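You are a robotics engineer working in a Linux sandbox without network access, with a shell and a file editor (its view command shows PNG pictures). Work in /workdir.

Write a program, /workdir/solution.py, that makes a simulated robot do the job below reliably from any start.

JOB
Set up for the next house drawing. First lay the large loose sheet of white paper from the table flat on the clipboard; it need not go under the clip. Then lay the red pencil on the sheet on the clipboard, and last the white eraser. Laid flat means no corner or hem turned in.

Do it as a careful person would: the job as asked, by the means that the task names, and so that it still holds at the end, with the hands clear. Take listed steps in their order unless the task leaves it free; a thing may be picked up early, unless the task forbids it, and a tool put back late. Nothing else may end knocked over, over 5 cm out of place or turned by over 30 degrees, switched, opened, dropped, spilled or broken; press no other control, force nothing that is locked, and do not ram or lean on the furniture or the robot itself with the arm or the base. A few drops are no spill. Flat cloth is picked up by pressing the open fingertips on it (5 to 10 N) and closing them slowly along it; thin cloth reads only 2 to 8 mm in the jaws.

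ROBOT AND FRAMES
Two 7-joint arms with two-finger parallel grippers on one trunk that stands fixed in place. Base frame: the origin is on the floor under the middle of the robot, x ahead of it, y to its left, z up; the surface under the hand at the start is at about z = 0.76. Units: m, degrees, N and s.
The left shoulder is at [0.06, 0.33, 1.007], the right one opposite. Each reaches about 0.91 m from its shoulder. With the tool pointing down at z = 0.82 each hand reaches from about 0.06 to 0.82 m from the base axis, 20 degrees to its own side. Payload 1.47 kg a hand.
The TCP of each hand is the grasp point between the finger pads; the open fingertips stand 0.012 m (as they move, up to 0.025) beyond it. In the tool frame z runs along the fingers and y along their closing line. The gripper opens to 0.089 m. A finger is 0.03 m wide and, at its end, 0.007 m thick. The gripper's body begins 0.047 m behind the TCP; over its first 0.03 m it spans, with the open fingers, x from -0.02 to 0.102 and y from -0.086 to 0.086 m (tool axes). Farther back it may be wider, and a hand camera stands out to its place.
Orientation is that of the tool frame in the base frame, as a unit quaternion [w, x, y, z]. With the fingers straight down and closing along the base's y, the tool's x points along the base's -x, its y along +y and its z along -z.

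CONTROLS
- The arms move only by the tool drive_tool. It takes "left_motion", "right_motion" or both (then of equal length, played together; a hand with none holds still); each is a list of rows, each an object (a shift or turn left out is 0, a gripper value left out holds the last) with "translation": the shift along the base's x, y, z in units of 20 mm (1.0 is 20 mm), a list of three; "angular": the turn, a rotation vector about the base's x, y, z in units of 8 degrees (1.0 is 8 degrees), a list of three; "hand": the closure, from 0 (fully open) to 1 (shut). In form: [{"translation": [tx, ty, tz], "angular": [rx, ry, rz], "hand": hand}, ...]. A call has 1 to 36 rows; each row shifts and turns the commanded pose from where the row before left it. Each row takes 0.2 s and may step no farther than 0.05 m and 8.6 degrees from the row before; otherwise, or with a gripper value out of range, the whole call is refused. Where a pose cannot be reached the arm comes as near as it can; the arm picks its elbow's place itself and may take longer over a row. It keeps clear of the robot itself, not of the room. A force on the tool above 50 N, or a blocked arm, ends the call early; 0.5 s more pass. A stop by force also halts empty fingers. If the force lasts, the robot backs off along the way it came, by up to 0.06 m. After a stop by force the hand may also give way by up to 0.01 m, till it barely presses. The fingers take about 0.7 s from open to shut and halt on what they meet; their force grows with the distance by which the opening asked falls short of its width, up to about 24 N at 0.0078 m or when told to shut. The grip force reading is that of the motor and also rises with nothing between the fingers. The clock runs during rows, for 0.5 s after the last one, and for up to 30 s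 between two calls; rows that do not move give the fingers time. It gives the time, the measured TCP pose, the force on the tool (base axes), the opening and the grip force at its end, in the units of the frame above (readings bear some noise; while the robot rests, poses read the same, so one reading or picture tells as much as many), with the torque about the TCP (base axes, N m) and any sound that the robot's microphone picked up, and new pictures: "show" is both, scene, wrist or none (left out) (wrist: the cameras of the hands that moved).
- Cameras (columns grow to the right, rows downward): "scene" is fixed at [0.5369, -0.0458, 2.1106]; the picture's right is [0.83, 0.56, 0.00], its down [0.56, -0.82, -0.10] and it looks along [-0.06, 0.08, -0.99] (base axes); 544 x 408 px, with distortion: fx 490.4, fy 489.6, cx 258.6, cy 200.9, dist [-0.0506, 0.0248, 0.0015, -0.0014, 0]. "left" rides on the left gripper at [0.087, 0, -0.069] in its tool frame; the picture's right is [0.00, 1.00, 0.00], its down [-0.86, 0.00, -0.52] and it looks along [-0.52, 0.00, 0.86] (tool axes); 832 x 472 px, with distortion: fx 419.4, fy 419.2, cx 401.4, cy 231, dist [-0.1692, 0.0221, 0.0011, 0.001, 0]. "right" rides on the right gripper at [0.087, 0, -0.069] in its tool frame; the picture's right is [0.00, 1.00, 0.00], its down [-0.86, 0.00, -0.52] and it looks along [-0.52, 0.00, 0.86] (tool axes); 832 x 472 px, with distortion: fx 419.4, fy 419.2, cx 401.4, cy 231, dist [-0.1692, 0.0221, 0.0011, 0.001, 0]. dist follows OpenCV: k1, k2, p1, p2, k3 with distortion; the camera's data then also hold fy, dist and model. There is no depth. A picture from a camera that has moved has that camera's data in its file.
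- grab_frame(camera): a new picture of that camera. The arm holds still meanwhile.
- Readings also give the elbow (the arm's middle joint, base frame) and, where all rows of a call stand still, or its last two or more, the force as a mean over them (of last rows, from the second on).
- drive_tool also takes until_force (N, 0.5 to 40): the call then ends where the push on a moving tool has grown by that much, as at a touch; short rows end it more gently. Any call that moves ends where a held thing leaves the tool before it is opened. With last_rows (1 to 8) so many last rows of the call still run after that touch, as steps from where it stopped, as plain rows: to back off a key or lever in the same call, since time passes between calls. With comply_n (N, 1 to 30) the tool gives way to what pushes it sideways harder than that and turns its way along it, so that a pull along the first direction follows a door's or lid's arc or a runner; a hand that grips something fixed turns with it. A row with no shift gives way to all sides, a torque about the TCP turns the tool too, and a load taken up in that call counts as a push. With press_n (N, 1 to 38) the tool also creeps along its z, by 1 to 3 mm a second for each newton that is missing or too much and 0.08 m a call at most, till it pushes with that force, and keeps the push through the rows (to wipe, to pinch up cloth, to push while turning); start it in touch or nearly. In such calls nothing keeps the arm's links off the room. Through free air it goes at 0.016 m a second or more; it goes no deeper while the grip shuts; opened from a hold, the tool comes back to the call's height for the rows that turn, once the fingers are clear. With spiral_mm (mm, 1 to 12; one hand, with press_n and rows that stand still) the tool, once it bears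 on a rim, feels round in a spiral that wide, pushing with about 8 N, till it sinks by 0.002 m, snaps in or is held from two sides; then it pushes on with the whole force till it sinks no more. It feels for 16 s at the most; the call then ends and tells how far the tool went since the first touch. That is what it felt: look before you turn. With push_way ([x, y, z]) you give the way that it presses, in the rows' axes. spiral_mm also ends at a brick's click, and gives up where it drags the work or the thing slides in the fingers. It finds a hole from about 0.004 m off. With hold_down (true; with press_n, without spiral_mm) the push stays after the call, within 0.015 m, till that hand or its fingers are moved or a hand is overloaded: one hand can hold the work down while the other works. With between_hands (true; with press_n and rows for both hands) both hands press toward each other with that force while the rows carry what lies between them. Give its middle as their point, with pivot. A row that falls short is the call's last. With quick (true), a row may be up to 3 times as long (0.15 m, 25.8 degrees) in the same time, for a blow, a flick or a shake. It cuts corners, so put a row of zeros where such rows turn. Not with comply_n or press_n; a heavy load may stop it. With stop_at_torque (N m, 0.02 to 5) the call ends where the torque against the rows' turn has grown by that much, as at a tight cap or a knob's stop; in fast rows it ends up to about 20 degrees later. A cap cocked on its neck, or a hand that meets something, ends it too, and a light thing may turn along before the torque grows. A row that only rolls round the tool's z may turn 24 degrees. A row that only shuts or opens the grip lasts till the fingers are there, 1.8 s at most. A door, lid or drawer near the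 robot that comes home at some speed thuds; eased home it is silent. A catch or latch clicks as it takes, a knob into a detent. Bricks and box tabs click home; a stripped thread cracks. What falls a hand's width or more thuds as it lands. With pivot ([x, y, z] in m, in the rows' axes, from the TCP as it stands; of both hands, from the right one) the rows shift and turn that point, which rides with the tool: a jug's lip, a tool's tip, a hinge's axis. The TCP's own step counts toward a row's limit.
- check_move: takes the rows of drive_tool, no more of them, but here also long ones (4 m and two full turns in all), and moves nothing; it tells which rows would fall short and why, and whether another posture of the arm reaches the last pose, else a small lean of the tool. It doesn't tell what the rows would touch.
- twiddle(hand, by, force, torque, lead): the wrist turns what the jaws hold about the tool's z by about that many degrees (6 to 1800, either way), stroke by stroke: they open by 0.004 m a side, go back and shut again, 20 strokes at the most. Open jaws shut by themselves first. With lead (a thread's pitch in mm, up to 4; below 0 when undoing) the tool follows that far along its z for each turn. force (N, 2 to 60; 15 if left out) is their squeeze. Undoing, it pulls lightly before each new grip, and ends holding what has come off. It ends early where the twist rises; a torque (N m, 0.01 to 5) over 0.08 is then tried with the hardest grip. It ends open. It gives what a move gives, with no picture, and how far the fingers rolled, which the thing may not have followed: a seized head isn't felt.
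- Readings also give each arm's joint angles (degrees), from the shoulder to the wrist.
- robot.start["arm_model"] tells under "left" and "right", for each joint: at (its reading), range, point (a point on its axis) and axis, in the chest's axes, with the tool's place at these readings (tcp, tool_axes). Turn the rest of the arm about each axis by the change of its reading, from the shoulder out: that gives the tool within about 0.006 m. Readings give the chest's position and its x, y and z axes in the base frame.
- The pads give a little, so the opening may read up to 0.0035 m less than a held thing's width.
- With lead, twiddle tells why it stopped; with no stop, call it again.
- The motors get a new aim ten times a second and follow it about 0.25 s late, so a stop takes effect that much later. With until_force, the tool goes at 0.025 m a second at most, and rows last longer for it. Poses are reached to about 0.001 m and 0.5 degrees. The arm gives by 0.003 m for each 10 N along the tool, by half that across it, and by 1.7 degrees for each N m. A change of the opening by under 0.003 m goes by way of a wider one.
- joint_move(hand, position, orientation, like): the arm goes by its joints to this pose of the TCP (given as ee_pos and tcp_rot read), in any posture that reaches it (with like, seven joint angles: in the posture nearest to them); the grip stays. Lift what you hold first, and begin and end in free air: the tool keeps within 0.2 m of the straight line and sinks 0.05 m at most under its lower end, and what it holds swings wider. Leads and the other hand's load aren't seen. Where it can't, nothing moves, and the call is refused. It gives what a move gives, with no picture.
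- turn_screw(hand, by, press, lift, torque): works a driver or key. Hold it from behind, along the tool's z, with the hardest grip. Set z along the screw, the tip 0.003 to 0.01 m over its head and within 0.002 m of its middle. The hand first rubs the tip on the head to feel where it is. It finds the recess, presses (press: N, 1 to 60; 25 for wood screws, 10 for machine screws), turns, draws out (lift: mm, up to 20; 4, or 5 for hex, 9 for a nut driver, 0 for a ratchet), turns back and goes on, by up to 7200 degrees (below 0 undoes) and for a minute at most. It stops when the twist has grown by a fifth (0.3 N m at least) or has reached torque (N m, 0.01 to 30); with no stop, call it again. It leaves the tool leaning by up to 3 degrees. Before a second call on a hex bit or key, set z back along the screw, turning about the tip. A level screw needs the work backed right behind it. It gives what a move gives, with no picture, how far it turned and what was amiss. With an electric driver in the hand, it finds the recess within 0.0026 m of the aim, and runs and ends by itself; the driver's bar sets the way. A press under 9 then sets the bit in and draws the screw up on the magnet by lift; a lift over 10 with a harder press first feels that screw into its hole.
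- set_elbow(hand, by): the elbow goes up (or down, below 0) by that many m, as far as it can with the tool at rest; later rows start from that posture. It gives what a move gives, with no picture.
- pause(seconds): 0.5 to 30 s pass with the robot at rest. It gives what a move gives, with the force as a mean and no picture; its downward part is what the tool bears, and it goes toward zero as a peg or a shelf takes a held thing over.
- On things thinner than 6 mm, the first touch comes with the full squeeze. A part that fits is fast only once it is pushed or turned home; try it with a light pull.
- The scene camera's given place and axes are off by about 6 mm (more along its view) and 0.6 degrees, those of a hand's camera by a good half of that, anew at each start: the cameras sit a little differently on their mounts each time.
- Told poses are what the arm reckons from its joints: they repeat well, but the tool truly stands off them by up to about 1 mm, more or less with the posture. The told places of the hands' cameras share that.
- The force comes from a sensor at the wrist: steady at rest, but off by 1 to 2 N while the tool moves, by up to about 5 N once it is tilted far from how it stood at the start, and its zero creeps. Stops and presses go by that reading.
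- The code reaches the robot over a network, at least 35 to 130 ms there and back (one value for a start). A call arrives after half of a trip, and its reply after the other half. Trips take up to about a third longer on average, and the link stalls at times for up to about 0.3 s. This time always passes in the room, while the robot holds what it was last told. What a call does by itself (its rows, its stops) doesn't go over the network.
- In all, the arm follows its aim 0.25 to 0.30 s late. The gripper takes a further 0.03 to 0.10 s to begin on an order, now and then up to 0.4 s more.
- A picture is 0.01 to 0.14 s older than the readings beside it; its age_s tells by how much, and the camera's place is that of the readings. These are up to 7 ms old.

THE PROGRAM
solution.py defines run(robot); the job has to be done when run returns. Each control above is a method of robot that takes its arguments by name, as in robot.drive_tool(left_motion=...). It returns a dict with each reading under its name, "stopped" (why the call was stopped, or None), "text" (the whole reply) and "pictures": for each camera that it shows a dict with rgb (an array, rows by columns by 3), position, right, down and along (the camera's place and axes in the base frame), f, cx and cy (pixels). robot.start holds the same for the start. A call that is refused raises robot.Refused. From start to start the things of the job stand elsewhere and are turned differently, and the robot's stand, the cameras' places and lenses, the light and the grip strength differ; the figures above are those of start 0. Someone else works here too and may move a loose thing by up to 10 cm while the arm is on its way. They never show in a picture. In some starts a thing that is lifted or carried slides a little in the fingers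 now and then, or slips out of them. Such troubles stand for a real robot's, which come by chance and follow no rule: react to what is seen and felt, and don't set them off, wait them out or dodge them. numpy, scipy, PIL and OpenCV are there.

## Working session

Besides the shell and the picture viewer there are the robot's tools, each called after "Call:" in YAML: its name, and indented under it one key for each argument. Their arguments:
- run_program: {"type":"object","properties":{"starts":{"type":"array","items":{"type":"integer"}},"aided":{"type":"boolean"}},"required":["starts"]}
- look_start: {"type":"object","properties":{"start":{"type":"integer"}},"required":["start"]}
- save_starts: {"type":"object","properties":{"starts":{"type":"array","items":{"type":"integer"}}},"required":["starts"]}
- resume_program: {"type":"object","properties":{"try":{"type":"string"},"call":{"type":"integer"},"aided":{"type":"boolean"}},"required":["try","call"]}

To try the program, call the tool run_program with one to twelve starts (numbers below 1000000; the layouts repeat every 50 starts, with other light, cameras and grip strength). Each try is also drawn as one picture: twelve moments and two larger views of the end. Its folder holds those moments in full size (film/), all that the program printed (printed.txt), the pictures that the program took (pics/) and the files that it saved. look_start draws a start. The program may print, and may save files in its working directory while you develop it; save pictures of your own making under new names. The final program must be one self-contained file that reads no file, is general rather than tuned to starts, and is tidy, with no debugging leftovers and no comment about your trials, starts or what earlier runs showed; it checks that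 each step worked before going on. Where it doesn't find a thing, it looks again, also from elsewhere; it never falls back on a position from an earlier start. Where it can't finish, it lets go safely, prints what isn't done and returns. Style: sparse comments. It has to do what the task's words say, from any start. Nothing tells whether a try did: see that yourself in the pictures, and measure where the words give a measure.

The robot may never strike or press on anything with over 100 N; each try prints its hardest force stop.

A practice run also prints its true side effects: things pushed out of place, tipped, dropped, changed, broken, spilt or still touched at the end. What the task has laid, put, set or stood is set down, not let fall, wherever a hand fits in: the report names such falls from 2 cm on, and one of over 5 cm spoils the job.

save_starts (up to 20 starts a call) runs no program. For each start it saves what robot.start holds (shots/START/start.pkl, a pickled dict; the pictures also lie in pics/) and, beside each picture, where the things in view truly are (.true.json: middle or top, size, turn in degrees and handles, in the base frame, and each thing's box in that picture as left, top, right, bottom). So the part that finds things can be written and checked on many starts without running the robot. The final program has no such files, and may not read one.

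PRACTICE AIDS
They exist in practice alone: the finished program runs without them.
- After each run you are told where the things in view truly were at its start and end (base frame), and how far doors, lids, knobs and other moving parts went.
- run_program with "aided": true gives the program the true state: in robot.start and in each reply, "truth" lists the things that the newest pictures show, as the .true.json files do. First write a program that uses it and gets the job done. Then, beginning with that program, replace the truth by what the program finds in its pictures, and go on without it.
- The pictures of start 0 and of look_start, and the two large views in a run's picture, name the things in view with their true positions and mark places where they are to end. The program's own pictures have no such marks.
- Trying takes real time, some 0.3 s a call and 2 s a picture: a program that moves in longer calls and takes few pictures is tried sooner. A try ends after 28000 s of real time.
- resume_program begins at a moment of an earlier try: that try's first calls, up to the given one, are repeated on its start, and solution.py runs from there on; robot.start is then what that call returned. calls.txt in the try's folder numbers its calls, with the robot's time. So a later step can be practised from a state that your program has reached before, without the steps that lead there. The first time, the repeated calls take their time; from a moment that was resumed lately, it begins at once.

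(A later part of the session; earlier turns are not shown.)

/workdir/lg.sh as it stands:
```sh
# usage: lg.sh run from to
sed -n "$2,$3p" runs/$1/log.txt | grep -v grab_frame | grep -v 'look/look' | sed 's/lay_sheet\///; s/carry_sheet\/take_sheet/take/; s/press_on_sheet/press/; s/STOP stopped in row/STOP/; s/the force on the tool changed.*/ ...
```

```bash
cd /workdir; cat aided.py; ls runs/015_start9; wc -l runs/015_start*/log.txt; sh lg.sh 015_start9 1 400 150
```

```text
import sys,json; sys.path.insert(0,'/workdir')
import numpy as np
import main as M
USE_TRUTH=True
LOG=open('log.txt','w') if __name__!='aided' else None
def log(*a): print(*a,file=LOG,flush=True)
def T(p):
    return {(o['name']+('_top' if 'top' in o else '')):o for o in p['truth']}
def true_shape(name,t):
    key={'sheet':'scrap paper sheet','clipboard':'clipboard','pencil':'two B pencil','eraser':'eraser','pot':'pencil pot','lamp':'drawing lamp'}[name]
    o=t.get(key)
    if not o: return None
    c=np.array(o['centre'][:2])
    if name=='sheet':
        k=np.array(o['own_corners'])[:,:2]; e=k[3]-k[0]+k[2]-k[1]
        return M.Shape(k.mean(0),np.degrees(np.arctan2(e[1],e[0])),M.SHEET_SIZE)
    if name=='pot': return M.Shape(c,radius=M.POT_RADIUS)
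    if name=='lamp': return M.Shape(c,radius=M.LAMP_RADIUS)
    return M.Shape(c,o['yaw'],{'clipboard':M.BOARD_SIZE,'pencil':M.PENCIL_SIZE,'eraser':M.ERASER_SIZE}[name])
class Spy:
    def __init__(s,r): s.r=r; s.start=r.start; s.Refused=r.Refused; s.n=0; s.prev={}
    def __getattr__(s,name):
        f=getattr(s.r,name)
        def g(**k):
            l=f(**k); s.n+=1
            fr=sys._getframe(1); st=[]
            while fr and fr.f_code.co_name!='run':
                if fr.f_code.co_name not in('follow','move','<genexpr>','<listcomp>'): st.append(fr.f_code.co_name)
                fr=fr.f_back
            st='/'.join(st[::-1])
            if name=='drive_tool':
                h='left' if 'left_motion' in k else 'right'
                log(f"{s.n} {l['time']} {st} {h[0]} p{l[h+'_ee_pos']} F{l[h+'_force']} g{l[h+'_finger_gap']} ez{l[h+'_elbow'][2]:.2f} j7 {l[h+'_joint angles'][6]}",('STOP '+l['stopped'][:110]) if l['stopped'] else '','SHORT' if 'short' in l['text'] else '', l.get('sound',''))
            elif name=='check_move': log(s.n,st,l['text'][:200])
            else: log(s.n,st,name,k)
            if l.get('truth') is not None:
                for p in l.get('pictures',{}).values(): p['truth']=l['truth']
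                if name=='grab_frame':
                    h=k['camera']; rec=dict(truth=l['truth'])
                    p=l['pictures'][h]
                    rec['cam']={a:(b.tolist() if isinstance(b,np.ndarray) else b) for a,b in p.items() if a not in('rgb','truth')}
                    json.dump(rec,open(f'truth_{s.n:03d}.json','w'))
                for n,o in T(l).items():
                    if n in('scrap paper sheet','clipboard','two B pencil','eraser','pencil pot'):
                        if n in s.prev and np.linalg.norm(np.array(o['centre'])-s.prev[n])>0.004:
                            log('      >>',n,o['centre'],o.get('yaw',''),o.get('top_z',''),o.get('lies_open',''))
                            s.prev[n]=o['centre']
                        s.prev.setdefault(n,o['centre'])
            return l
        return g
def run(robot):
    find=M.Job.find
    def spy_find(self,view,name):
        s=find(self,view,name); g=true_shape(name,T(view.camera)) if view.camera.get('truth') else None
        log('   ? ',name,'NONE' if not s else f"{s.centre.round(3)} {s.angle:.1f} s{s.score:.2f}", f"err {((s.centre-g.centre)*1000).round(0)} {M.wrap(s.angle-g.angle,360 if name=='clipboard' else 180):.1f}" if s and g else '')
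        return s
    M.Job.find=spy_find
    at=M.Job.sheet_is_at
    def spy_at(self,p):
        r=at(self,p); log('   ?  sheet_is_at',r); return r
    M.Job.sheet_is_at=spy_at
    sv=M.Job.survey
    def spy_sv(self):
        sv(self); log('   ?  survey',{n:(s.centre.round(3).tolist(),round(float(s.score),2)) for n,s in self.seen.items()},len(self.clutter))
    M.Job.survey=spy_sv
    try: M.run(Spy(robot))
    finally: M.Job.find=find; M.Job.sheet_is_at=at; M.Job.survey=sv
calls.txt
film
film.png
log.txt
pics
printed.txt
solution.py
truth_002.json
truth_004.json
truth_008.json
truth_010.json
truth_012.json
truth_014.json
truth_016.json
truth_030.json
truth_034.json
truth_036.json
truth_043.json
truth_060.json
truth_061.json
truth_070.json
truth_071.json
truth_073.json
truth_076.json
truth_091.json
truth_093.json
truth_095.json
truth_098.json
truth_113.json
truth_115.json
truth_117.json
truth_118.json
truth_120.json
  156 runs/015_start24/log.txt
  227 runs/015_start4/log.txt
  162 runs/015_start9/log.txt
  545 total
   ?  survey {'sheet': ([0.425, -0.241], 0.93), 'clipboard': ([0.459, 0.055], 0.87), 'pencil': ([0.41, 0.334], 0.98), 'eraser': ([0.296, 0.405], 1.0),
   ?  clipboard [0.46  0.056] 15.5 s0.86 err [-0.  4.] -0.5
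   ?  sheet [ 0.425 -0.241] 88.3 s0.91 err [-3. -3.] -0.1
17 39.1 ready_sheet/press/reach l p[0.4606, 0.106, 0.9098] F[0.1, -0.1, 0.0] g0.0888 ez1.30 j7 -132.1   
18 40.1 ready_sheet/press/reach l p[0.46, 0.1066, 0.8299] F[0.0, 0.1, 0.1] g0.0888 ez1.28 j7 -138.8   
19 42.9 ready_sheet/press/touch l p[0.4596, 0.1056, 0.7902] F[0.0, 0.2, 0.0] g0.0888 ez1.27 j7 -142.6   
20 44.7 ready_sheet/press/touch l p[0.4599, 0.1058, 0.775] F[0.1, 0.3, 0.5] g0.0888 ez1.27 j7 -144.1 STOP 6 (left: force
21 45.6 ready_sheet/press l p[0.4601, 0.1057, 0.7749] F[-1.2, 0.8, 4.9] g0.0891 ez1.27 j7 -144.1   
22 47.4 ready_sheet/press/reach r p[0.425, -0.2407, 0.9101] F[0.4, -0.1, 0.2] g0.0888 ez1.25 j7 -134.9   
23 48.6 ready_sheet/press/reach r p[0.4248, -0.2414, 0.8299] F[0.3, 0.0, 0.4] g0.0888 ez1.26 j7 -132.7   
24 51.3 ready_sheet/press/touch r p[0.4253, -0.2416, 0.7899] F[-0.1, -0.1, 0.1] g0.0888 ez1.25 j7 -130.2   
25 53.2 ready_sheet/press/touch r p[0.4254, -0.2414, 0.7735] F[0.3, -0.4, 1.0] g0.0888 ez1.25 j7 -128.4 STOP 6 (right: force
26 54.2 ready_sheet/press r p[0.4257, -0.2411, 0.7733] F[-1.1, -1.0, 5.6] g0.0891 ez1.25 j7 -128.4   
27 55.8 ready_sheet/glide r p[0.426, -0.2807, 0.7733] F[1.0, 0.9, 5.0] g0.0888 ez1.25 j7 -133.7   
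      >> sheet [0.429, -0.275, 0.76]  0.76 1.0
28 57.4 ready_sheet/rise l p[0.4594, 0.1063, 0.9091] F[0.1, -0.3, -0.2] g0.0888 ez1.30 j7 -131.8   
29 59.2 ready_sheet/spy_at/sheet_is_at/look l p[0.4067, 0.0197, 1.1076] F[-0.3, 0.3, 0.0] g0.0888 ez1.28 j7 -147.4   
   ?  sheet_is_at True
31 62.6 ready_sheet/glide r p[0.4262, -0.2811, 0.7734] F[0.2, -0.3, 3.5] g0.0888 ez1.28 j7 -72.9   
      >> sheet [0.433, -0.282, 0.76]  0.76 1.0
32 64.2 ready_sheet/rise r p[0.4249, -0.2812, 0.9077] F[0.3, -0.2, -0.2] g0.0888 ez1.27 j7 -74.3   
   ?  clipboard [0.459 0.056] 15.5 s0.89 err [-1.  4.] -0.5
   ?  sheet [ 0.427 -0.286] 15.5 s1.00 err [-5. -4.] -0.1
37 72.5 take/press/reach r p[0.4391, -0.33, 0.9105] F[0.0, -0.3, 0.2] g0.0888 ez1.27 j7 -78.6   
38 73.7 take/press/reach r p[0.4393, -0.3294, 0.8307] F[-0.1, 0.2, 0.2] g0.0888 ez1.28 j7 -78.9   
39 76.5 take/press/touch r p[0.4389, -0.3291, 0.7902] F[0.3, 0.1, -0.1] g0.0888 ez1.27 j7 -77.1   
40 78.4 take/press/touch r p[0.4398, -0.3296, 0.7733] F[0.3, -0.2, 1.5] g0.0888 ez1.27 j7 -74.6 STOP 7 (right: force
41 79.4 take/press r p[0.4399, -0.3296, 0.7733] F[-0.4, -0.3, 3.3] g0.0888 ez1.27 j7 -74.6   
42 80.4 take/spy_at/sheet_is_at/look l p[0.4086, 0.0143, 1.1081] F[0.2, 0.3, -0.1] g0.0888 ez1.28 j7 -147.2   
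   ?  sheet_is_at True
44 82.4 take r p[0.4404, -0.3289, 0.7791] F[-0.1, -0.4, 5.9] g0.0723 ez1.27 j7 -75.3   
      >> sheet [0.433, -0.282, 0.764]  0.786 0.97
45 86.7 take l p[0.3898, -0.1525, 0.919] F[0.4, -0.1, -0.3] g0.0449 ez1.26 j7 -145.4   
46 88.5 take/reach l p[0.3945, -0.1687, 0.8044] F[0.3, -0.3, -0.2] g0.0449 ez1.17 j7 -149.9   
47 89.6 take/reach l p[0.3966, -0.1799, 0.8013] F[-0.1, 0.1, -0.2] g0.0449 ez1.17 j7 -149.8   
48 91.2 take/reach l p[0.403, -0.1969, 0.8011] F[0.1, 0.0, -0.2] g0.0449 ez1.17 j7 -149.5   
49 93.0 take r p[0.4392, -0.3293, 0.7734] F[-0.3, -0.1, 2.6] g0.0888 ez1.27 j7 -74.5   
50 95.2 take l p[0.3985, -0.1831, 0.7911] F[1.5, -2.4, -0.2] g0.0017 ez1.16 j7 -149.1   
51 96.8 take r p[0.4473, -0.3583, 0.9584] F[0.1, -0.2, -0.1] g0.0888 ez1.26 j7 -83.0   
      >> sheet [0.428, -0.28, 0.764]  0.788 1.0
52 99.4 carry_sheet r p[0.3801, -0.3582, 1.0607] F[0.2, 0.2, -0.1] g0.0888 ez1.20 j7 -144.3   
53 100.8 carry_sheet l p[0.3974, -0.182, 0.8266] F[0.2, -0.2, 0.1] g0.0017 ez1.19 j7 -146.4   
      >> sheet [0.425, -0.272, 0.777]  0.824 0.95
54 104.5 carry_sheet l p[0.447, 0.1271, 0.8272] F[0.4, -0.2, 0.0] g0.0017 ez1.17 j7 -153.9   
      >> sheet [0.475, 0.036, 0.779]  0.824 0.95
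55 106.1 carry_sheet l p[0.4534, 0.1661, 0.7957] F[0.1, -0.5, 0.1] g0.0017 ez1.15 j7 -155.0   
      >> sheet [0.483, 0.069, 0.768]  0.793 1.0
56 107.5 carry_sheet l p[0.4552, 0.1604, 0.8026] F[0.5, -0.1, -0.1] g0.0205 ez1.15 j7 -153.7   
      >> sheet [0.484, 0.065, 0.769]  0.791 1.0
57 108.9 carry_sheet l p[0.4469, 0.1895, 0.8069] F[0.0, -0.3, -0.2] g0.0205 ez1.15 j7 -156.1   
      >> sheet [0.484, 0.067, 0.764]  0.771 1.0
58 110.3 carry_sheet/rise l p[0.4466, 0.1895, 0.9201] F[0.4, -0.3, -0.1] g0.0205 ez1.16 j7 -145.7   
   ?  clipboard [0.462 0.056] 15.5 s0.73 err [2. 4.] -0.5
   ?  sheet [0.484 0.07 ] 15.5 s0.87 err [-1.  3.] 0.1
62 116.9 nudge_sheet/press/reach l p[0.4839, 0.0691, 0.9107] F[0.3, -0.1, 0.4] g0.0888 ez1.27 j7 -107.0   
63 118.8 nudge_sheet/press/reach l p[0.4837, 0.0698, 0.8301] F[0.2, 0.2, 0.0] g0.0888 ez1.25 j7 -100.3   
64 121.6 nudge_sheet/press/touch l p[0.4839, 0.069, 0.7904] F[0.2, -0.1, 0.4] g0.0888 ez1.23 j7 -96.3   
65 123.4 nudge_sheet/press/touch l p[0.484, 0.0697, 0.776] F[0.2, 0.1, 0.8] g0.0888 ez1.23 j7 -95.2 STOP 6 (left: force
66 124.4 nudge_sheet/press l p[0.4844, 0.0694, 0.7759] F[-0.4, 0.5, 4.0] g0.0888 ez1.23 j7 -95.1   
67 125.6 nudge_sheet/glide l p[0.4857, 0.0623, 0.776] F[0.1, 0.9, 4.7] g0.0888 ez1.23 j7 -94.5   
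      >> sheet [0.487, 0.059, 0.764]  0.771 1.0
68 127.2 nudge_sheet/rise l p[0.4845, 0.0622, 0.9079] F[0.0, 0.1, 0.1] g0.0888 ez1.27 j7 -105.6   
   ?  clipboard [0.462 0.056] 15.5 s0.83 err [2. 4.] -0.5
   ?  sheet [0.486 0.062] 15.2 s0.88 err [-1.  3.] 0.0
   ?  pencil [0.41  0.335] 161.8 s0.99 err [-4.  4.] -0.2
74 pick/choose_grasp/can_reach every row is in reach
75 134.8 pick/reach l p[0.4103, 0.336, 0.901] F[0.2, -0.2, 0.3] g0.0888 ez1.20 j7 -157.7   
   ?  pencil [0.412 0.334] 162.0 s0.99 err [-2.  3.] 0.0
77 136.2 pick l p[0.4113, 0.335, 0.8802] F[-0.1, -0.1, 0.3] g0.0343 ez1.19 j7 -156.6   
78 136.9 pick/reach l p[0.4113, 0.3328, 0.8455] F[-0.1, -0.2, -0.1] g0.0343 ez1.19 j7 -155.4   
79 139.9 pick/touch l p[0.4115, 0.3339, 0.8012] F[0.0, 0.2, 0.2] g0.0343 ez1.19 j7 -153.1   
80 141.8 pick/touch l p[0.4113, 0.3335, 0.7846] F[-0.1, 0.2, 1.0] g0.0343 ez1.19 j7 -151.8 STOP 6 (left: force
81 142.6 pick l p[0.411, 0.3337, 0.7857] F[0.1, -0.1, 0.1] g0.0343 ez1.19 j7 -151.9   
82 143.9 pick l p[0.4109, 0.3337, 0.7856] F[-0.2, 0.1, 0.2] g0.0079 ez1.19 j7 -151.9   
83 144.7 carry_item l p[0.4121, 0.334, 0.808] F[0.3, 0.1, -0.1] g0.0079 ez1.20 j7 -153.2   
      >> two B pencil [0.415, 0.333, 0.786] -18.0  
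84 147.9 carry_item l p[0.4958, 0.0281, 0.8076] F[0.1, 0.1, 0.1] g0.0079 ez1.19 j7 -96.0   
      >> two B pencil [0.499, 0.029, 0.786] 15.0  
85 150.0 carry_item/touch l p[0.4956, 0.0281, 0.7885] F[0.0, 0.0, 0.5] g0.0079 ez1.18 j7 -95.2 STOP 7 (left: force
      >> two B pencil [0.499, 0.029, 0.767] 15.0  
86 150.8 carry_item l p[0.495, 0.029, 0.7896] F[0.1, 0.1, -0.1] g0.0079 ez1.18 j7 -95.2   
87 152.3 carry_item l p[0.4952, 0.0285, 0.7891] F[0.0, -0.1, 0.2] g0.0238 ez1.18 j7 -95.2   
88 153.7 carry_item l p[0.4958, 0.0289, 0.8406] F[0.4, 0.1, 0.3] g0.0238 ez1.20 j7 -98.1   
89 154.9 carry_item/rise l p[0.4955, 0.0289, 0.9094] F[0.4, 0.3, 0.1] g0.0238 ez1.22 j7 -101.1   
   ?  sheet [0.486 0.063] 14.9 s0.88 err [-1.  3.] 0.1
   ?  pencil [0.494 0.033] 14.2 s0.99 err [-4.  2.] 0.2
   ?  eraser [0.297 0.404] 141.7 s1.00 err [1. 3.] -0.3
96 pick/choose_grasp/can_reach every row is in reach
97 167.3 pick/reach l p[0.296, 0.4045, 0.9011] F[0.0, 0.3, 0.5] g0.0884 ez1.19 j7 -21.1   
   ?  eraser [0.294 0.399] 142.1 s1.00 err [-2. -2.] 0.1
99 168.7 pick l p[0.2945, 0.3991, 0.8806] F[-0.1, 0.2, 0.2] g0.0455 ez1.19 j7 -19.7   
100 169.4 pick/reach l p[0.2939, 0.3995, 0.8454] F[0.5, 0.0, 0.7] g0.0455 ez1.21 j7 -19.0   
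101 172.6 pick/touch l p[0.2938, 0.399, 0.8019] F[0.0, 0.1, 0.1] g0.0455 ez1.17 j7 -8.8   
102 174.5 pick/touch l p[0.2945, 0.3996, 0.7835] F[-0.2, -0.2, 1.0] g0.0455 ez1.17 j7 -7.2 STOP 7 (left: force
103 175.3 pick l p[0.294, 0.3991, 0.7848] F[0.1, 0.3, 0.3] g0.0455 ez1.17 j7 -7.4   
104 176.9 pick l p[0.2942, 0.3992, 0.7852] F[0.2, 0.0, 0.3] g0.0201 ez1.17 j7 -7.4   
105 177.7 carry_item l p[0.2938, 0.3993, 0.8079] F[0.2, 0.0, -0.6] g0.0201 ez1.16 j7 -9.3   
      >> eraser [0.294, 0.399, 0.789] 142.0  
106 181.6 carry_item l p[0.4767, 0.0969, 0.8072] F[0.3, 0.1, 0.0] g0.0201 ez1.14 j7 -92.4   
      >> eraser [0.476, 0.097, 0.785] 15.0  
107 183.5 carry_item/touch l p[0.476, 0.096, 0.7911] F[0.3, 0.4, 0.9] g0.0201 ez1.14 j7 -91.8 STOP 7 (left: force
      >> sheet [0.489, 0.05, 0.764]  0.771 1.0
      >> two B pencil [0.501, 0.022, 0.767] 15.0  
      >> eraser [0.476, 0.096, 0.769] 15.0  
108 184.3 carry_item l p[0.4761, 0.0962, 0.7921] F[0.0, 0.3, -0.1] g0.0201 ez1.14 j7 -91.8   
      >> sheet [0.493, 0.039, 0.764]  0.771 1.0
      >> two B pencil [0.505, 0.012, 0.767] 16.0  
109 186.1 carry_item l p[0.4761, 0.0963, 0.792] F[0.1, 0.4, 0.1] g0.0356 ez1.14 j7 -91.8   
110 187.5 carry_item l p[0.4757, 0.0967, 0.84] F[0.1, 0.1, 0.1] g0.0356 ez1.16 j7 -93.9   
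111 188.7 carry_item/rise l p[0.4759, 0.0962, 0.9095] F[0.2, 0.1, -0.1] g0.0356 ez1.18 j7 -96.3   
   ?  sheet [0.492 0.042] 16.6 s0.91 err [-1.  3.] 0.0
   ?  eraser [0.476 0.101] 15.0 s0.75 err [-0.  5.] 0.0
   ?  clipboard [0.462 0.056] 15.5 s0.69 err [2. 4.] -0.5
   ?  sheet [0.492 0.042] 16.6 s0.91 err [-1.  3.] 0.0
   ?  pencil [0.502 0.013] 15.5 s0.99 err [-3.  1.] -0.5
```

View /workdir/runs/015_start9/film.png

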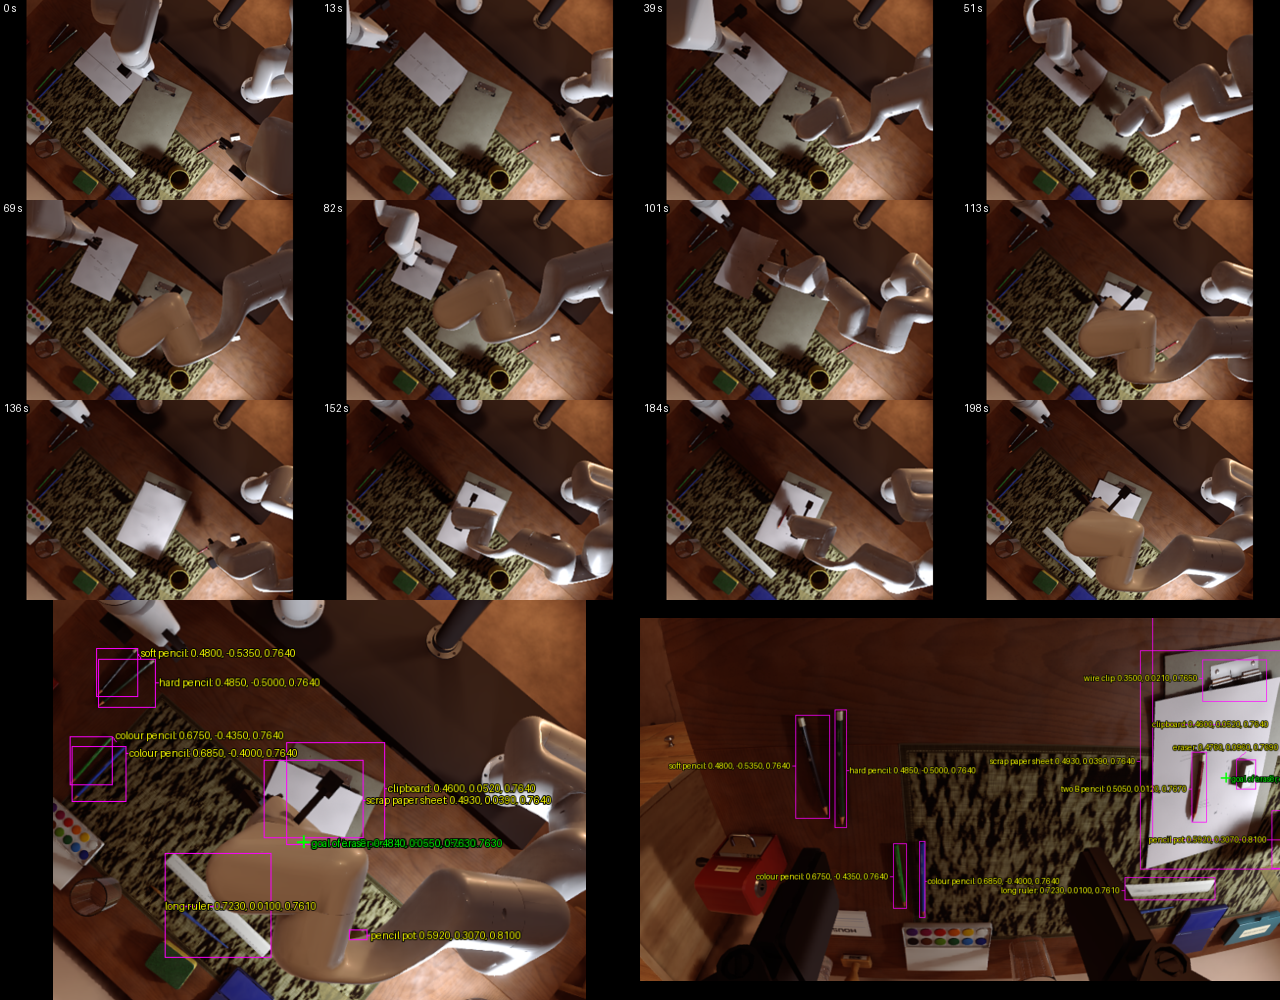

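```bash
cd /workdir; cat runs/015_start9/printed.txt; sed -n 104,112p runs/015_start9/calls.txt | cut -c1-300; sh lg.sh 015_start24 1 400 130 | grep -v 'press/\|reach l\|reach r'
```

```text
104 176.9 s drive_tool
105 177.7 s drive_tool
106 181.6 s drive_tool
107 183.5 s drive_tool
108 184.3 s drive_tool
109 186.1 s drive_tool
110 187.5 s drive_tool
111 188.7 s drive_tool
112 190.4 s drive_tool
   ?  survey {'sheet': ([0.426, -0.337], 0.86), 'clipboard': ([0.448, -0.068], 0.81), 'pencil': ([0.212, 0.375], 1.0), 'eraser': (
   ?  clipboard [ 0.448 -0.068] 192.0 s0.81 err [7. 2.] -1.0
   ?  sheet [ 0.426 -0.337] 87.5 s0.86 err [-1. -1.] 0.1
19 34.8 ready_sheet/press l p[0.4475, -0.0186, 0.7752] F[-0.9, 0.5, 4.0] g0.0888 ez1.23 j7 -136.9   
24 43.0 ready_sheet/press r p[0.4252, -0.3371, 0.7733] F[-0.9, -0.3, 4.7] g0.0893 ez1.20 j7 -134.2   
25 44.8 ready_sheet/glide r p[0.4453, -0.3866, 0.7734] F[-0.3, 1.6, 4.6] g0.0888 ez1.19 j7 -142.0   
      >> sheet [0.447, -0.385, 0.76]  0.764 1.0
26 46.4 ready_sheet/rise l p[0.4466, -0.0179, 0.9091] F[-0.1, 0.5, 0.1] g0.0888 ez1.28 j7 -128.1   
27 48.9 ready_sheet/spy_at/sheet_is_at/look l p[0.4284, 0.0001, 1.1062] F[-0.2, -0.3, 0.1] g0.0888 ez1.26 j7 -150.3   
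   ?  sheet_is_at True
29 52.1 ready_sheet/glide r p[0.4453, -0.3878, 0.7731] F[-0.2, -0.2, 5.1] g0.0893 ez1.23 j7 -72.3   
      >> sheet [0.447, -0.389, 0.76]  0.764 1.0
30 53.7 ready_sheet/rise r p[0.4446, -0.3873, 0.9084] F[0.1, 0.2, -0.3] g0.0888 ez1.24 j7 -79.9   
   ?  clipboard [ 0.447 -0.068] 192.0 s0.87 err [6. 2.] -1.0
   ?  sheet [ 0.446 -0.391] 12.9 s1.00 err [-1. -1.] 0.0
38 67.8 take/press r p[0.4569, -0.4338, 0.7732] F[-0.9, 0.2, 4.7] g0.0888 ez1.22 j7 -75.8   
   ?  sheet_is_at True
40 69.9 take r p[0.4575, -0.4339, 0.779] F[-0.1, 0.6, 6.5] g0.0727 ez1.22 j7 -76.3   
      >> sheet [0.448, -0.39, 0.764]  0.786 0.97
41 72.7 take l p[0.4145, -0.2543, 0.9198] F[-0.3, 0.7, 0.7] g0.0444 ez1.24 j7 -173.2   
45 79.1 take r p[0.4568, -0.434, 0.774] F[-1.1, -0.6, 4.5] g0.0871 ez1.22 j7 -75.9   
46 81.3 take l p[0.4218, -0.2866, 0.7912] F[0.9, -2.1, 0.4] g0.0017 ez1.14 j7 -153.3   
47 82.8 take r p[0.4622, -0.4631, 0.9589] F[-0.1, 0.1, -0.5] g0.0864 ez1.24 j7 -89.1   
      >> sheet [0.443, -0.387, 0.764]  0.787 1.0
48 85.6 carry_sheet r p[0.3805, -0.4634, 1.0602] F[0.2, 0.0, -0.4] g0.0864 ez1.17 j7 -157.2   
49 86.9 carry_sheet l p[0.4221, -0.2851, 0.8266] F[-0.2, 0.1, 0.6] g0.0017 ez1.16 j7 -150.7   
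      >> sheet [0.442, -0.379, 0.777]  0.822 0.95
50 90.2 carry_sheet l p[0.4039, -0.0087, 0.827] F[-0.1, 0.6, 0.5] g0.0017 ez1.20 j7 -151.3   
      >> sheet [0.423, -0.104, 0.778]  0.823 0.96
51 91.8 carry_sheet l p[0.4024, 0.0335, 0.7953] F[0.0, 0.7, 0.8] g0.0017 ez1.17 j7 -155.9   
      >> sheet [0.423, -0.069, 0.768]  0.791 1.0
52 93.2 carry_sheet l p[0.4044, 0.028, 0.8027] F[-0.2, 0.5, 0.2] g0.0197 ez1.18 j7 -154.5   
53 94.5 carry_sheet l p[0.3972, 0.0566, 0.8069] F[0.2, 0.5, 0.3] g0.0197 ez1.18 j7 -155.1   
      >> sheet [0.424, -0.072, 0.764]  0.77 1.0
54 95.9 carry_sheet/rise l p[0.398, 0.0573, 0.9199] F[0.3, 0.7, 0.6] g0.0197 ez1.22 j7 -140.0   
   ?  clipboard [ 0.448 -0.068] 192.0 s0.87 err [7. 2.] -1.0
   ?  sheet [ 0.432 -0.07 ] 10.3 s0.94 err [8. 2.] 0.1
62 108.6 nudge_sheet/press l p[0.4328, -0.0706, 0.776] F[0.3, 0.4, 5.1] g0.0893 ez1.21 j7 -82.5   
63 109.8 nudge_sheet/glide l p[0.4258, -0.0732, 0.7763] F[1.1, 0.3, 3.7] g0.0888 ez1.21 j7 -80.3   
      >> sheet [0.417, -0.076, 0.764]  0.771 1.0
64 111.5 nudge_sheet/rise l p[0.4249, -0.0733, 0.9075] F[0.2, 0.0, 0.1] g0.0883 ez1.25 j7 -88.1   
   ?  clipboard [ 0.445 -0.068] 192.0 s0.61 err [4. 2.] -1.0
   ?  sheet [ 0.424 -0.073] 11.8 s0.96 err [8. 2.] 0.1
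   ?  pencil [0.212 0.373] 100.3 s0.99 err [ 6. -2.] 0.3
75 pick/choose_grasp/can_reach every row is in reach
   ?  pencil [0.204 0.377] 99.4 s1.00 err [-2.  2.] -0.6
78 123.3 pick l p[0.207, 0.3779, 0.8801] F[0.1, 0.2, 0.2] g0.0341 ez1.18 j7 -107.2   
80 128.0 pick/touch l p[0.2066, 0.3781, 0.8038] F[0.1, 0.1, 0.4] g0.0341 ez1.17 j7 -69.1   
81 129.8 pick/touch l p[0.2067, 0.3772, 0.7871] F[-0.2, -1.2, 2.6] g0.0341 ez1.16 j7 -63.3 STOP 6 (left: force
82 130.6 pick l p[0.2065, 0.3775, 0.7886] F[0.1, 0.2, -0.3] g0.0341 ez1.16 j7 -63.3   
83 132.3 pick l p[0.2067, 0.3773, 0.7876] F[0.2, -0.2, -0.1] g0.0072 ez1.16 j7 -63.2   
84 133.1 carry_item l p[0.2065, 0.3776, 0.8068] F[0.1, 0.0, -0.5] g0.0072 ez1.14 j7 -63.6   
      >> two B pencil [0.204, 0.375, 0.784] 99.0  
85 138.3 carry_item l p[0.4333, -0.1106, 0.8062] F[0.0, 0.1, 0.1] g0.0072 ez1.20 j7 -131.5   
      >> two B pencil [0.43, -0.108, 0.783] 12.0  
86 140.2 carry_item/touch l p[0.4338, -0.1102, 0.7906] F[0.3, 0.0, 0.3] g0.0072 ez1.19 j7 -131.6 STOP 7 (left: force
      >> two B pencil [0.431, -0.108, 0.767] 12.0  
87 140.9 carry_item l p[0.4328, -0.1105, 0.7915] F[0.1, 0.1, -0.3] g0.0072 ez1.19 j7 -131.5   
88 142.5 carry_item l p[0.4328, -0.1104, 0.7915] F[0.2, 0.5, -0.1] g0.0228 ez1.19 j7 -131.5   
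89 144.0 carry_item l p[0.4333, -0.111, 0.8404] F[0.2, -0.1, 0.0] g0.0228 ez1.21 j7 -129.8   
90 145.1 carry_item/rise l p[0.4329, -0.111, 0.9095] F[-0.1, -0.1, 0.5] g0.0228 ez1.23 j7 -128.5   
   ?  sheet [ 0.424 -0.073] 11.8 s0.94 err [8. 3.] 0.2
   ?  pencil [ 0.433 -0.109] 12.2 s1.00 err [3. 1.] 0.2
   ?  eraser [0.296 0.229] 121.7 s1.00 err [7. 2.] 0.7
96 pick/choose_grasp/can_reach every row is in reach
   ?  eraser [0.285 0.231] 121.3 s1.00 err [-4.  4.] 0.3
99 155.4 pick l p[0.2846, 0.2313, 0.8807] F[0.3, -0.2, 0.6] g0.0461 ez1.26 j7 -31.6   
101 159.1 pick/touch l p[0.285, 0.2313, 0.8019] F[0.2, -0.3, 0.3] g0.0461 ez1.29 j7 -31.4   
102 161.0 pick/touch l p[0.2853, 0.2313, 0.7832] F[0.6, 0.2, 1.0] g0.0461 ez1.30 j7 -31.4 STOP 7 (left: force
103 161.8 pick l p[0.285, 0.2313, 0.7843] F[0.2, 0.1, 0.3] g0.0461 ez1.30 j7 -31.4   
104 163.8 pick l p[0.2853, 0.2313, 0.7853] F[0.4, 0.0, 0.3] g0.0199 ez1.30 j7 -31.5   
105 164.5 carry_item l p[0.2845, 0.2314, 0.8071] F[0.5, 0.2, 0.2] g0.0199 ez1.29 j7 -31.4   
      >> eraser [0.287, 0.227, 0.788] -59.0  
106 168.3 carry_item l p[0.4164, -0.0387, 0.8071] F[0.4, 0.5, -0.2] g0.0199 ez1.26 j7 -121.7   
      >> eraser [0.411, -0.04, 0.785] -168.0  
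107 170.1 carry_item/touch l p[0.4176, -0.039, 0.7929] F[0.2, 0.0, 0.9] g0.0199 ez1.26 j7 -121.4 STOP 6 (left: force
      >> sheet [0.415, -0.082, 0.764]  0.771 1.0
      >> two B pencil [0.427, -0.118, 0.767] 10.0  
      >> eraser [0.412, -0.04, 0.771] -168.0  
108 170.8 carry_item l p[0.4176, -0.039, 0.793] F[0.8, -0.1, 0.7] g0.0199 ez1.26 j7 -121.4   
109 172.7 carry_item l p[0.4164, -0.0393, 0.7931] F[0.1, 0.2, 0.4] g0.0355 ez1.26 j7 -121.4   
110 174.0 carry_item l p[0.4173, -0.039, 0.8411] F[0.8, 0.2, 0.3] g0.0355 ez1.27 j7 -121.6   
111 175.3 carry_item/rise l p[0.4164, -0.0389, 0.9099] F[0.1, -0.5, 0.2] g0.0355 ez1.28 j7 -121.8   
   ?  sheet [ 0.423 -0.08 ] 9.1 s0.97 err [8. 2.] -0.0
   ?  eraser [ 0.42  -0.037] 15.0 s0.75 err [8. 3.] 3.0
   ?  clipboard [ 0.445 -0.069] 192.0 s0.68 err [4. 1.] -1.0
   ?  sheet [ 0.423 -0.08 ] 9.1 s0.97 err [8. 2.] -0.0
   ?  pencil [ 0.43  -0.117] 9.4 s1.00 err [3. 1.] -0.6
```

```bash
cd /workdir; sh lg.sh 015_start4 1 400 130 | grep -v 'press/\|reach l\|reach r'
```

```text
   ?  survey {'sheet': ([0.482, -0.338], 0.82), 'clipboard': ([0.533, -0.038], 0.68), 'pencil': ([0.403, 0.232], 0.98), 'eraser': 
   ?  clipboard [ 0.534 -0.035] 89.1 s0.71 err [ 0. -0.] -0.9
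   ?  sheet [ 0.481 -0.339] 89.5 s0.80 err [1. 1.] 0.1
19 36.9 ready_sheet/press l p[0.535, 0.0142, 0.7752] F[-0.2, 0.5, 2.5] g0.0888 ez1.21 j7 -69.8   
24 45.8 ready_sheet/press r p[0.4818, -0.3388, 0.773] F[-0.6, -0.7, 6.0] g0.0888 ez1.16 j7 -134.4   
25 47.6 ready_sheet/glide r p[0.4817, -0.3875, 0.7727] F[-0.2, 1.1, 4.3] g0.0892 ez1.16 j7 -141.0   
      >> sheet [0.48, -0.387, 0.76]  0.76 1.0
26 49.3 ready_sheet/rise l p[0.5342, 0.0144, 0.9093] F[-0.3, 0.1, -0.1] g0.0888 ez1.25 j7 -64.5   
27 52.5 ready_sheet/spy_at/sheet_is_at/look l p[0.4631, 0.0003, 1.108] F[0.6, 0.5, 0.6] g0.0888 ez1.25 j7 -146.2   
   ?  sheet_is_at True
29 53.9 ready_sheet/glide r p[0.482, -0.3879, 0.7727] F[-0.5, 0.1, 4.6] g0.0892 ez1.16 j7 -140.7   
30 55.5 ready_sheet/rise r p[0.4812, -0.3885, 0.9086] F[-0.2, 0.2, 0.0] g0.0888 ez1.19 j7 -147.4   
   ?  clipboard [ 0.534 -0.036] 89.1 s0.83 err [ 0. -1.] -0.9
   ?  sheet [ 0.481 -0.389] 88.8 s0.98 err [ 1. -0.] 0.1
39 70.8 take/press r p[0.4555, -0.3886, 0.7729] F[-1.8, -0.4, 6.1] g0.0892 ez1.26 j7 -66.0   
40 71.6 take/spy_at/sheet_is_at/look l p[0.462, 0.0008, 1.1082] F[0.4, 0.2, 0.2] g0.0888 ez1.25 j7 -146.0   
   ?  sheet_is_at True
42 73.8 take r p[0.4559, -0.3889, 0.7785] F[-0.4, 0.0, 7.3] g0.0728 ez1.26 j7 -67.1   
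      >> sheet [0.478, -0.388, 0.766]  0.784 0.96
43 76.4 take l p[0.4595, -0.2038, 0.9192] F[1.2, -0.5, 0.2] g0.0448 ez1.23 j7 -174.8   
47 83.3 take r p[0.4549, -0.3889, 0.7739] F[-0.8, 0.0, 2.3] g0.0868 ez1.26 j7 -66.3   
48 85.5 take l p[0.457, -0.2383, 0.7921] F[1.4, -2.9, 0.9] g0.0016 ez1.12 j7 -155.0   
49 87.2 take r p[0.454, -0.4188, 0.9579] F[0.1, -0.2, -0.3] g0.0863 ez1.27 j7 -76.6   
      >> sheet [0.476, -0.386, 0.763]  0.787 1.0
50 90.4 carry_sheet r p[0.3801, -0.4186, 1.062] F[-0.6, -0.8, 0.1] g0.0863 ez1.19 j7 -152.6   
51 91.6 carry_sheet l p[0.4576, -0.2355, 0.8262] F[0.9, -0.4, 0.4] g0.0016 ez1.14 j7 -152.5   
      >> sheet [0.477, -0.376, 0.772]  0.823 0.97
52 95.9 carry_sheet l p[0.5063, 0.0988, 0.8262] F[0.4, -1.0, 0.7] g0.0016 ez1.11 j7 -158.4   
      >> sheet [0.525, -0.042, 0.775]  0.822 0.97
53 97.5 carry_sheet l p[0.5093, 0.1392, 0.7953] F[0.5, -0.9, 0.2] g0.0016 ez1.08 j7 -161.1   
      >> sheet [0.529, -0.009, 0.768]  0.791 1.0
54 99.0 carry_sheet l p[0.5096, 0.1332, 0.8029] F[0.8, -0.5, 0.3] g0.0204 ez1.08 j7 -160.3   
55 100.4 carry_sheet l p[0.5096, 0.1634, 0.8076] F[0.8, -0.7, 0.5] g0.0204 ez1.07 j7 -160.4   
56 101.9 carry_sheet/rise l p[0.51, 0.1637, 0.9198] F[0.7, -1.0, 0.3] g0.0204 ez1.11 j7 -154.2   
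   ?  clipboard [ 0.473 -0.09 ] -0.8 s0.28 err [-61. -55.] -90.8
   ?  clipboard NONE 
   ?  sheet [ 0.529 -0.012] 88.7 s0.85 err [ 1. -1.] -0.4
   ?  clipboard NONE 
   ?  clipboard NONE 
   ?  clipboard NONE 
   ?  clipboard NONE 
   ?  clipboard [ 0.538 -0.036] 88.4 s0.79 err [ 4. -1.] -1.6
   ?  clipboard NONE 
   ?  sheet [ 0.53  -0.012] 88.8 s0.84 err [ 1. -1.] -0.3
82 140.4 nudge_sheet/press l p[0.531, -0.0114, 0.7761] F[0.6, 0.4, 3.3] g0.0888 ez1.17 j7 -91.9   
83 141.7 nudge_sheet/glide l p[0.5403, -0.0116, 0.7761] F[-0.9, 0.4, 3.9] g0.0888 ez1.17 j7 -92.8   
      >> sheet [0.538, -0.011, 0.766]  0.777 1.0
84 143.3 nudge_sheet/rise l p[0.5398, -0.0105, 0.9079] F[0.0, 0.1, 0.4] g0.0884 ez1.22 j7 -98.6   
   ?  clipboard NONE 
   ?  clipboard NONE 
   ?  clipboard [ 0.534 -0.033] 89.3 s0.82 
   ?  clipboard NONE 
   ?  sheet [ 0.538 -0.012] 88.8 s0.83 err [ 1. -1.] -0.2
   ?  pencil [0.403 0.232] 168.6 s0.99 err [-4.  0.] -0.4
96 pick/choose_grasp/can_reach every row is in reach
   ?  pencil [0.404 0.233] 168.6 s0.99 err [-3.  1.] -0.4
99 163.9 pick l p[0.4044, 0.2327, 0.8801] F[0.0, 0.3, 0.5] g0.0344 ez1.24 j7 -140.6   
      >> two B pencil [0.418, 0.223, 0.764] -12.0  
101 168.1 pick/touch l p[0.4047, 0.2324, 0.8015] F[0.2, 0.1, 0.1] g0.0344 ez1.25 j7 -138.4   
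      >> two B pencil [0.463, 0.184, 0.764] -13.0  
102 170.0 pick/touch l p[0.4052, 0.2326, 0.7846] F[0.2, 0.5, 1.5] g0.0344 ez1.25 j7 -137.1 STOP 7 (left: force
103 170.8 pick l p[0.405, 0.2327, 0.786] F[0.2, 0.8, 0.2] g0.0344 ez1.25 j7 -137.2   
104 172.3 pick l p[0.405, 0.2327, 0.786] F[0.2, 0.8, 0.0] g0.0 ez1.25 j7 -137.2   
105 173.9 pick l p[0.405, 0.2327, 0.786] F[0.0, 0.8, 0.1] g0.034 ez1.25 j7 -137.2   
106 176.2 pick/rise l p[0.4046, 0.232, 0.9001] F[-0.3, 0.5, 0.5] g0.034 ez1.24 j7 -141.4   
   ?  pencil [0.459 0.184] 166.7 s0.99 err [-4.  0.] -0.3
   ?  pencil [0.46  0.184] 166.7 s0.98 err [-3. -0.] -0.3
112 pick/choose_grasp/can_reach every row is in reach
   ?  pencil [0.46  0.185] 167.0 s0.99 err [-3.  1.] -0.0
115 183.7 pick l p[0.4608, 0.1847, 0.8801] F[-0.2, 0.3, 0.5] g0.0335 ez1.28 j7 -151.4   
117 187.8 pick/touch l p[0.46, 0.1844, 0.8013] F[-0.1, 0.0, 0.7] g0.0335 ez1.26 j7 -144.8   
118 189.7 pick/touch l p[0.4605, 0.1851, 0.7846] F[-0.4, 0.9, 1.8] g0.0335 ez1.26 j7 -142.8 STOP 7 (left: force
119 190.6 pick l p[0.4602, 0.1847, 0.786] F[0.2, 0.4, 0.2] g0.0335 ez1.26 j7 -142.9   
120 192.0 pick l p[0.4603, 0.1847, 0.7861] F[0.4, 0.5, 0.8] g0.008 ez1.26 j7 -143.0   
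121 193.0 carry_item l p[0.4606, 0.1851, 0.8077] F[0.1, 0.2, 0.8] g0.008 ez1.26 j7 -146.1   
      >> two B pencil [0.464, 0.184, 0.786] -13.0  
122 195.8 carry_item l p[0.533, 0.0532, 0.8077] F[0.2, -0.3, 0.0] g0.0 ez1.22 j7 -73.7 STOP 11 (left: the held thing left the tool
      >> two B pencil [0.512, 0.101, 0.767] 32.0  
123 197.0 carry_item l p[0.5339, 0.0546, 0.8403] F[-0.1, 0.4, 0.2] g0.0 ez1.24 j7 -76.1   
124 198.3 carry_item/rise l p[0.5332, 0.0547, 0.9093] F[0.1, 0.1, 0.1] g0.0 ez1.26 j7 -79.9   
   ?  sheet [ 0.538 -0.013] 89.1 s0.82 err [ 1. -2.] 0.2
   ?  pencil [0.509 0.098] 32.3 s0.98 err [-3. -3.] 0.3
129 pick/choose_grasp/can_reach every row is in reach
   ?  pencil [0.51 0.1 ] 31.9 s1.00 err [-2. -1.] -0.1
132 206.3 pick l p[0.5102, 0.1001, 0.8804] F[-0.3, 0.1, 0.2] g0.0335 ez1.27 j7 -104.8   
134 210.1 pick/touch l p[0.5108, 0.1006, 0.8009] F[-0.2, 0.1, 0.3] g0.0335 ez1.24 j7 -98.4   
135 211.8 pick/touch l p[0.5111, 0.1002, 0.7888] F[0.0, 0.3, 0.4] g0.0335 ez1.23 j7 -97.3 STOP 5 (left: force
136 212.7 pick l p[0.5105, 0.1003, 0.7899] F[0.1, 0.4, -0.1] g0.0335 ez1.24 j7 -97.4   
137 214.2 pick l p[0.5106, 0.1, 0.7911] F[-0.2, 0.8, 2.9] g0.0072 ez1.24 j7 -97.5   
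138 215.0 carry_item l p[0.51, 0.101, 0.8066] F[-0.1, 0.6, -0.3] g0.0072 ez1.24 j7 -98.6   
      >> two B pencil [0.512, 0.102, 0.782] 32.0  
139 217.4 carry_item l p[0.5733, -0.014, 0.8074] F[0.0, 0.3, 0.5] g0.0072 ez1.19 j7 -41.1   
      >> two B pencil [0.574, -0.012, 0.783] 89.0  
140 219.3 carry_item/touch l p[0.5736, -0.0139, 0.7915] F[0.1, 0.1, 0.9] g0.0072 ez1.18 j7 -40.8 STOP 7 (left: force
      >> two B pencil [0.574, -0.012, 0.767] 89.0  
141 220.2 carry_item l p[0.5737, -0.0139, 0.7916] F[-0.2, 0.1, 0.7] g0.0072 ez1.18 j7 -40.8   
142 221.8 carry_item l p[0.5735, -0.0136, 0.7914] F[0.0, 0.4, 0.4] g0.0228 ez1.18 j7 -40.8   
143 223.3 carry_item l p[0.5732, -0.0136, 0.8398] F[0.4, 0.2, 0.2] g0.0228 ez1.20 j7 -42.3   
144 224.5 carry_item/rise l p[0.5732, -0.0132, 0.9097] F[0.4, 0.7, 0.0] g0.0228 ez1.22 j7 -44.4   
   ?  sheet [ 0.539 -0.013] 89.3 s0.84 err [ 1. -2.] 0.0
   ?  pencil [ 0.573 -0.016] 89.0 s0.99 err [ 0. -4.] -0.0
   ?  eraser [ 0.274 -0.019] 44.1 s1.00 err [1. 0.] 0.1
150 pick/choose_grasp/can_reach every row is in reach
   ?  eraser [ 0.274 -0.017] 44.3 s1.00 err [1. 2.] 0.3
153 234.9 pick l p[0.2744, -0.0173, 0.8808] F[0.1, 0.4, -0.1] g0.0464 ez1.24 j7 -111.7   
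155 238.6 pick/touch l p[0.2736, -0.0174, 0.8014] F[0.2, 0.3, 0.3] g0.0464 ez1.23 j7 -116.0   
156 240.6 pick/touch l p[0.2738, -0.0178, 0.7834] F[0.1, 0.6, 1.3] g0.0464 ez1.22 j7 -117.4 STOP 7 (left: force
157 241.4 pick l p[0.2737, -0.0179, 0.7845] F[0.2, 0.1, 0.2] g0.0464 ez1.22 j7 -117.3   
158 243.1 pick l p[0.2738, -0.0176, 0.7856] F[0.0, 0.5, 1.6] g0.02 ez1.22 j7 -117.2   
159 243.9 carry_item l p[0.2742, -0.0165, 0.8067] F[0.2, -0.1, 0.0] g0.02 ez1.23 j7 -115.6   
      >> eraser [0.273, -0.018, 0.787] 44.0  
160 246.6 carry_item l p[0.5031, -0.0134, 0.8074] F[0.0, -0.1, 0.0] g0.02 ez1.16 j7 -87.0   
      >> eraser [0.503, -0.015, 0.788] 90.0  
161 248.7 carry_item/touch l p[0.5037, -0.0132, 0.7894] F[0.0, 0.1, 0.7] g0.02 ez1.15 j7 -87.7 STOP 7 (left: force
      >> eraser [0.504, -0.015, 0.77] 90.0  
162 249.5 carry_item l p[0.5038, -0.0132, 0.7902] F[0.1, 0.3, 0.3] g0.02 ez1.15 j7 -87.7   
163 251.2 carry_item l p[0.5038, -0.0132, 0.7903] F[-0.2, 0.4, 0.5] g0.0356 ez1.15 j7 -87.6   
164 252.6 carry_item l p[0.5033, -0.0128, 0.8399] F[0.1, 0.1, 0.2] g0.0356 ez1.17 j7 -85.8   
165 253.9 carry_item/rise l p[0.5033, -0.013, 0.9097] F[0.4, 0.4, 0.3] g0.0356 ez1.19 j7 -82.9   
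   ?  sheet [ 0.539 -0.013] 89.3 s0.85 err [ 0. -2.] 0.3
   ?  eraser [ 0.504 -0.013] 90.0 s0.76 err [0. 2.] 0.0
   ?  clipboard [ 0.534 -0.033] 89.1 s0.77 err [0. 2.] -0.9
   ?  sheet [ 0.539 -0.013] 89.3 s0.85 err [ 0. -2.] 0.3
   ?  pencil [ 0.574 -0.016] 88.9 s0.99 err [ 1. -4.] -0.1
```

```bash
cd /workdir; for r in runs/01[0-4]_*; do echo $r; [ -f $r/log.txt ] && grep -A3 'carry_item/touch\|set_down\|put.*touch' $r/log.txt | grep -v '^--' | grep 'touch\|>>' | cut -c1-140; done
```

```text
runs/010_start1
runs/011_start1
runs/012_start0
runs/012_start2
runs/012_start3
runs/012_start4
runs/012_start6
runs/012_start7
runs/013_start12
56 85.9 lay_item/carry_item/touch l p[0.5025, 0.0512, 0.7895] F[0.2, -0.2, 0.5] g0.0072 ez1.17 j7 -111.5 STOP stopped in row 5 (left hand): 
      >> two B pencil [0.517, 0.051, 0.767] 0.0  
77 112.6 lay_item/carry_item/touch l p[0.5189, 0.1157, 0.7946] F[-0.1, -0.1, 0.3] g0.0199 ez1.13 j7 -113.0 STOP stopped in row 4 (left hand)
      >> scrap paper sheet [0.518, 0.076, 0.764]  0.772 1.0
      >> two B pencil [0.516, 0.045, 0.767] -1.0  
      >> eraser [0.52, 0.115, 0.77] 0.0  
runs/013_start2
48 74.4 lay_item/carry_item/touch l p[0.5882, -0.0423, 0.7887] F[0.0, -0.1, 0.5] g0.0071 ez1.14 j7 -28.4 STOP stopped in row 6 (left hand): 
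      >> two B pencil [0.589, -0.042, 0.767] -85.0  
69 102.3 lay_item/carry_item/touch l p[0.5226, -0.0481, 0.7889] F[0.2, 0.0, 0.7] g0.0201 ez1.19 j7 -24.4 STOP stopped in row 6 (left hand): 
      >> scrap paper sheet [0.561, -0.045, 0.764]  0.772 1.0
      >> eraser [0.524, -0.048, 0.77] -85.0  
runs/013_start24
runs/013_start25
runs/013_start4
runs/013_start9
runs/014_start24
```

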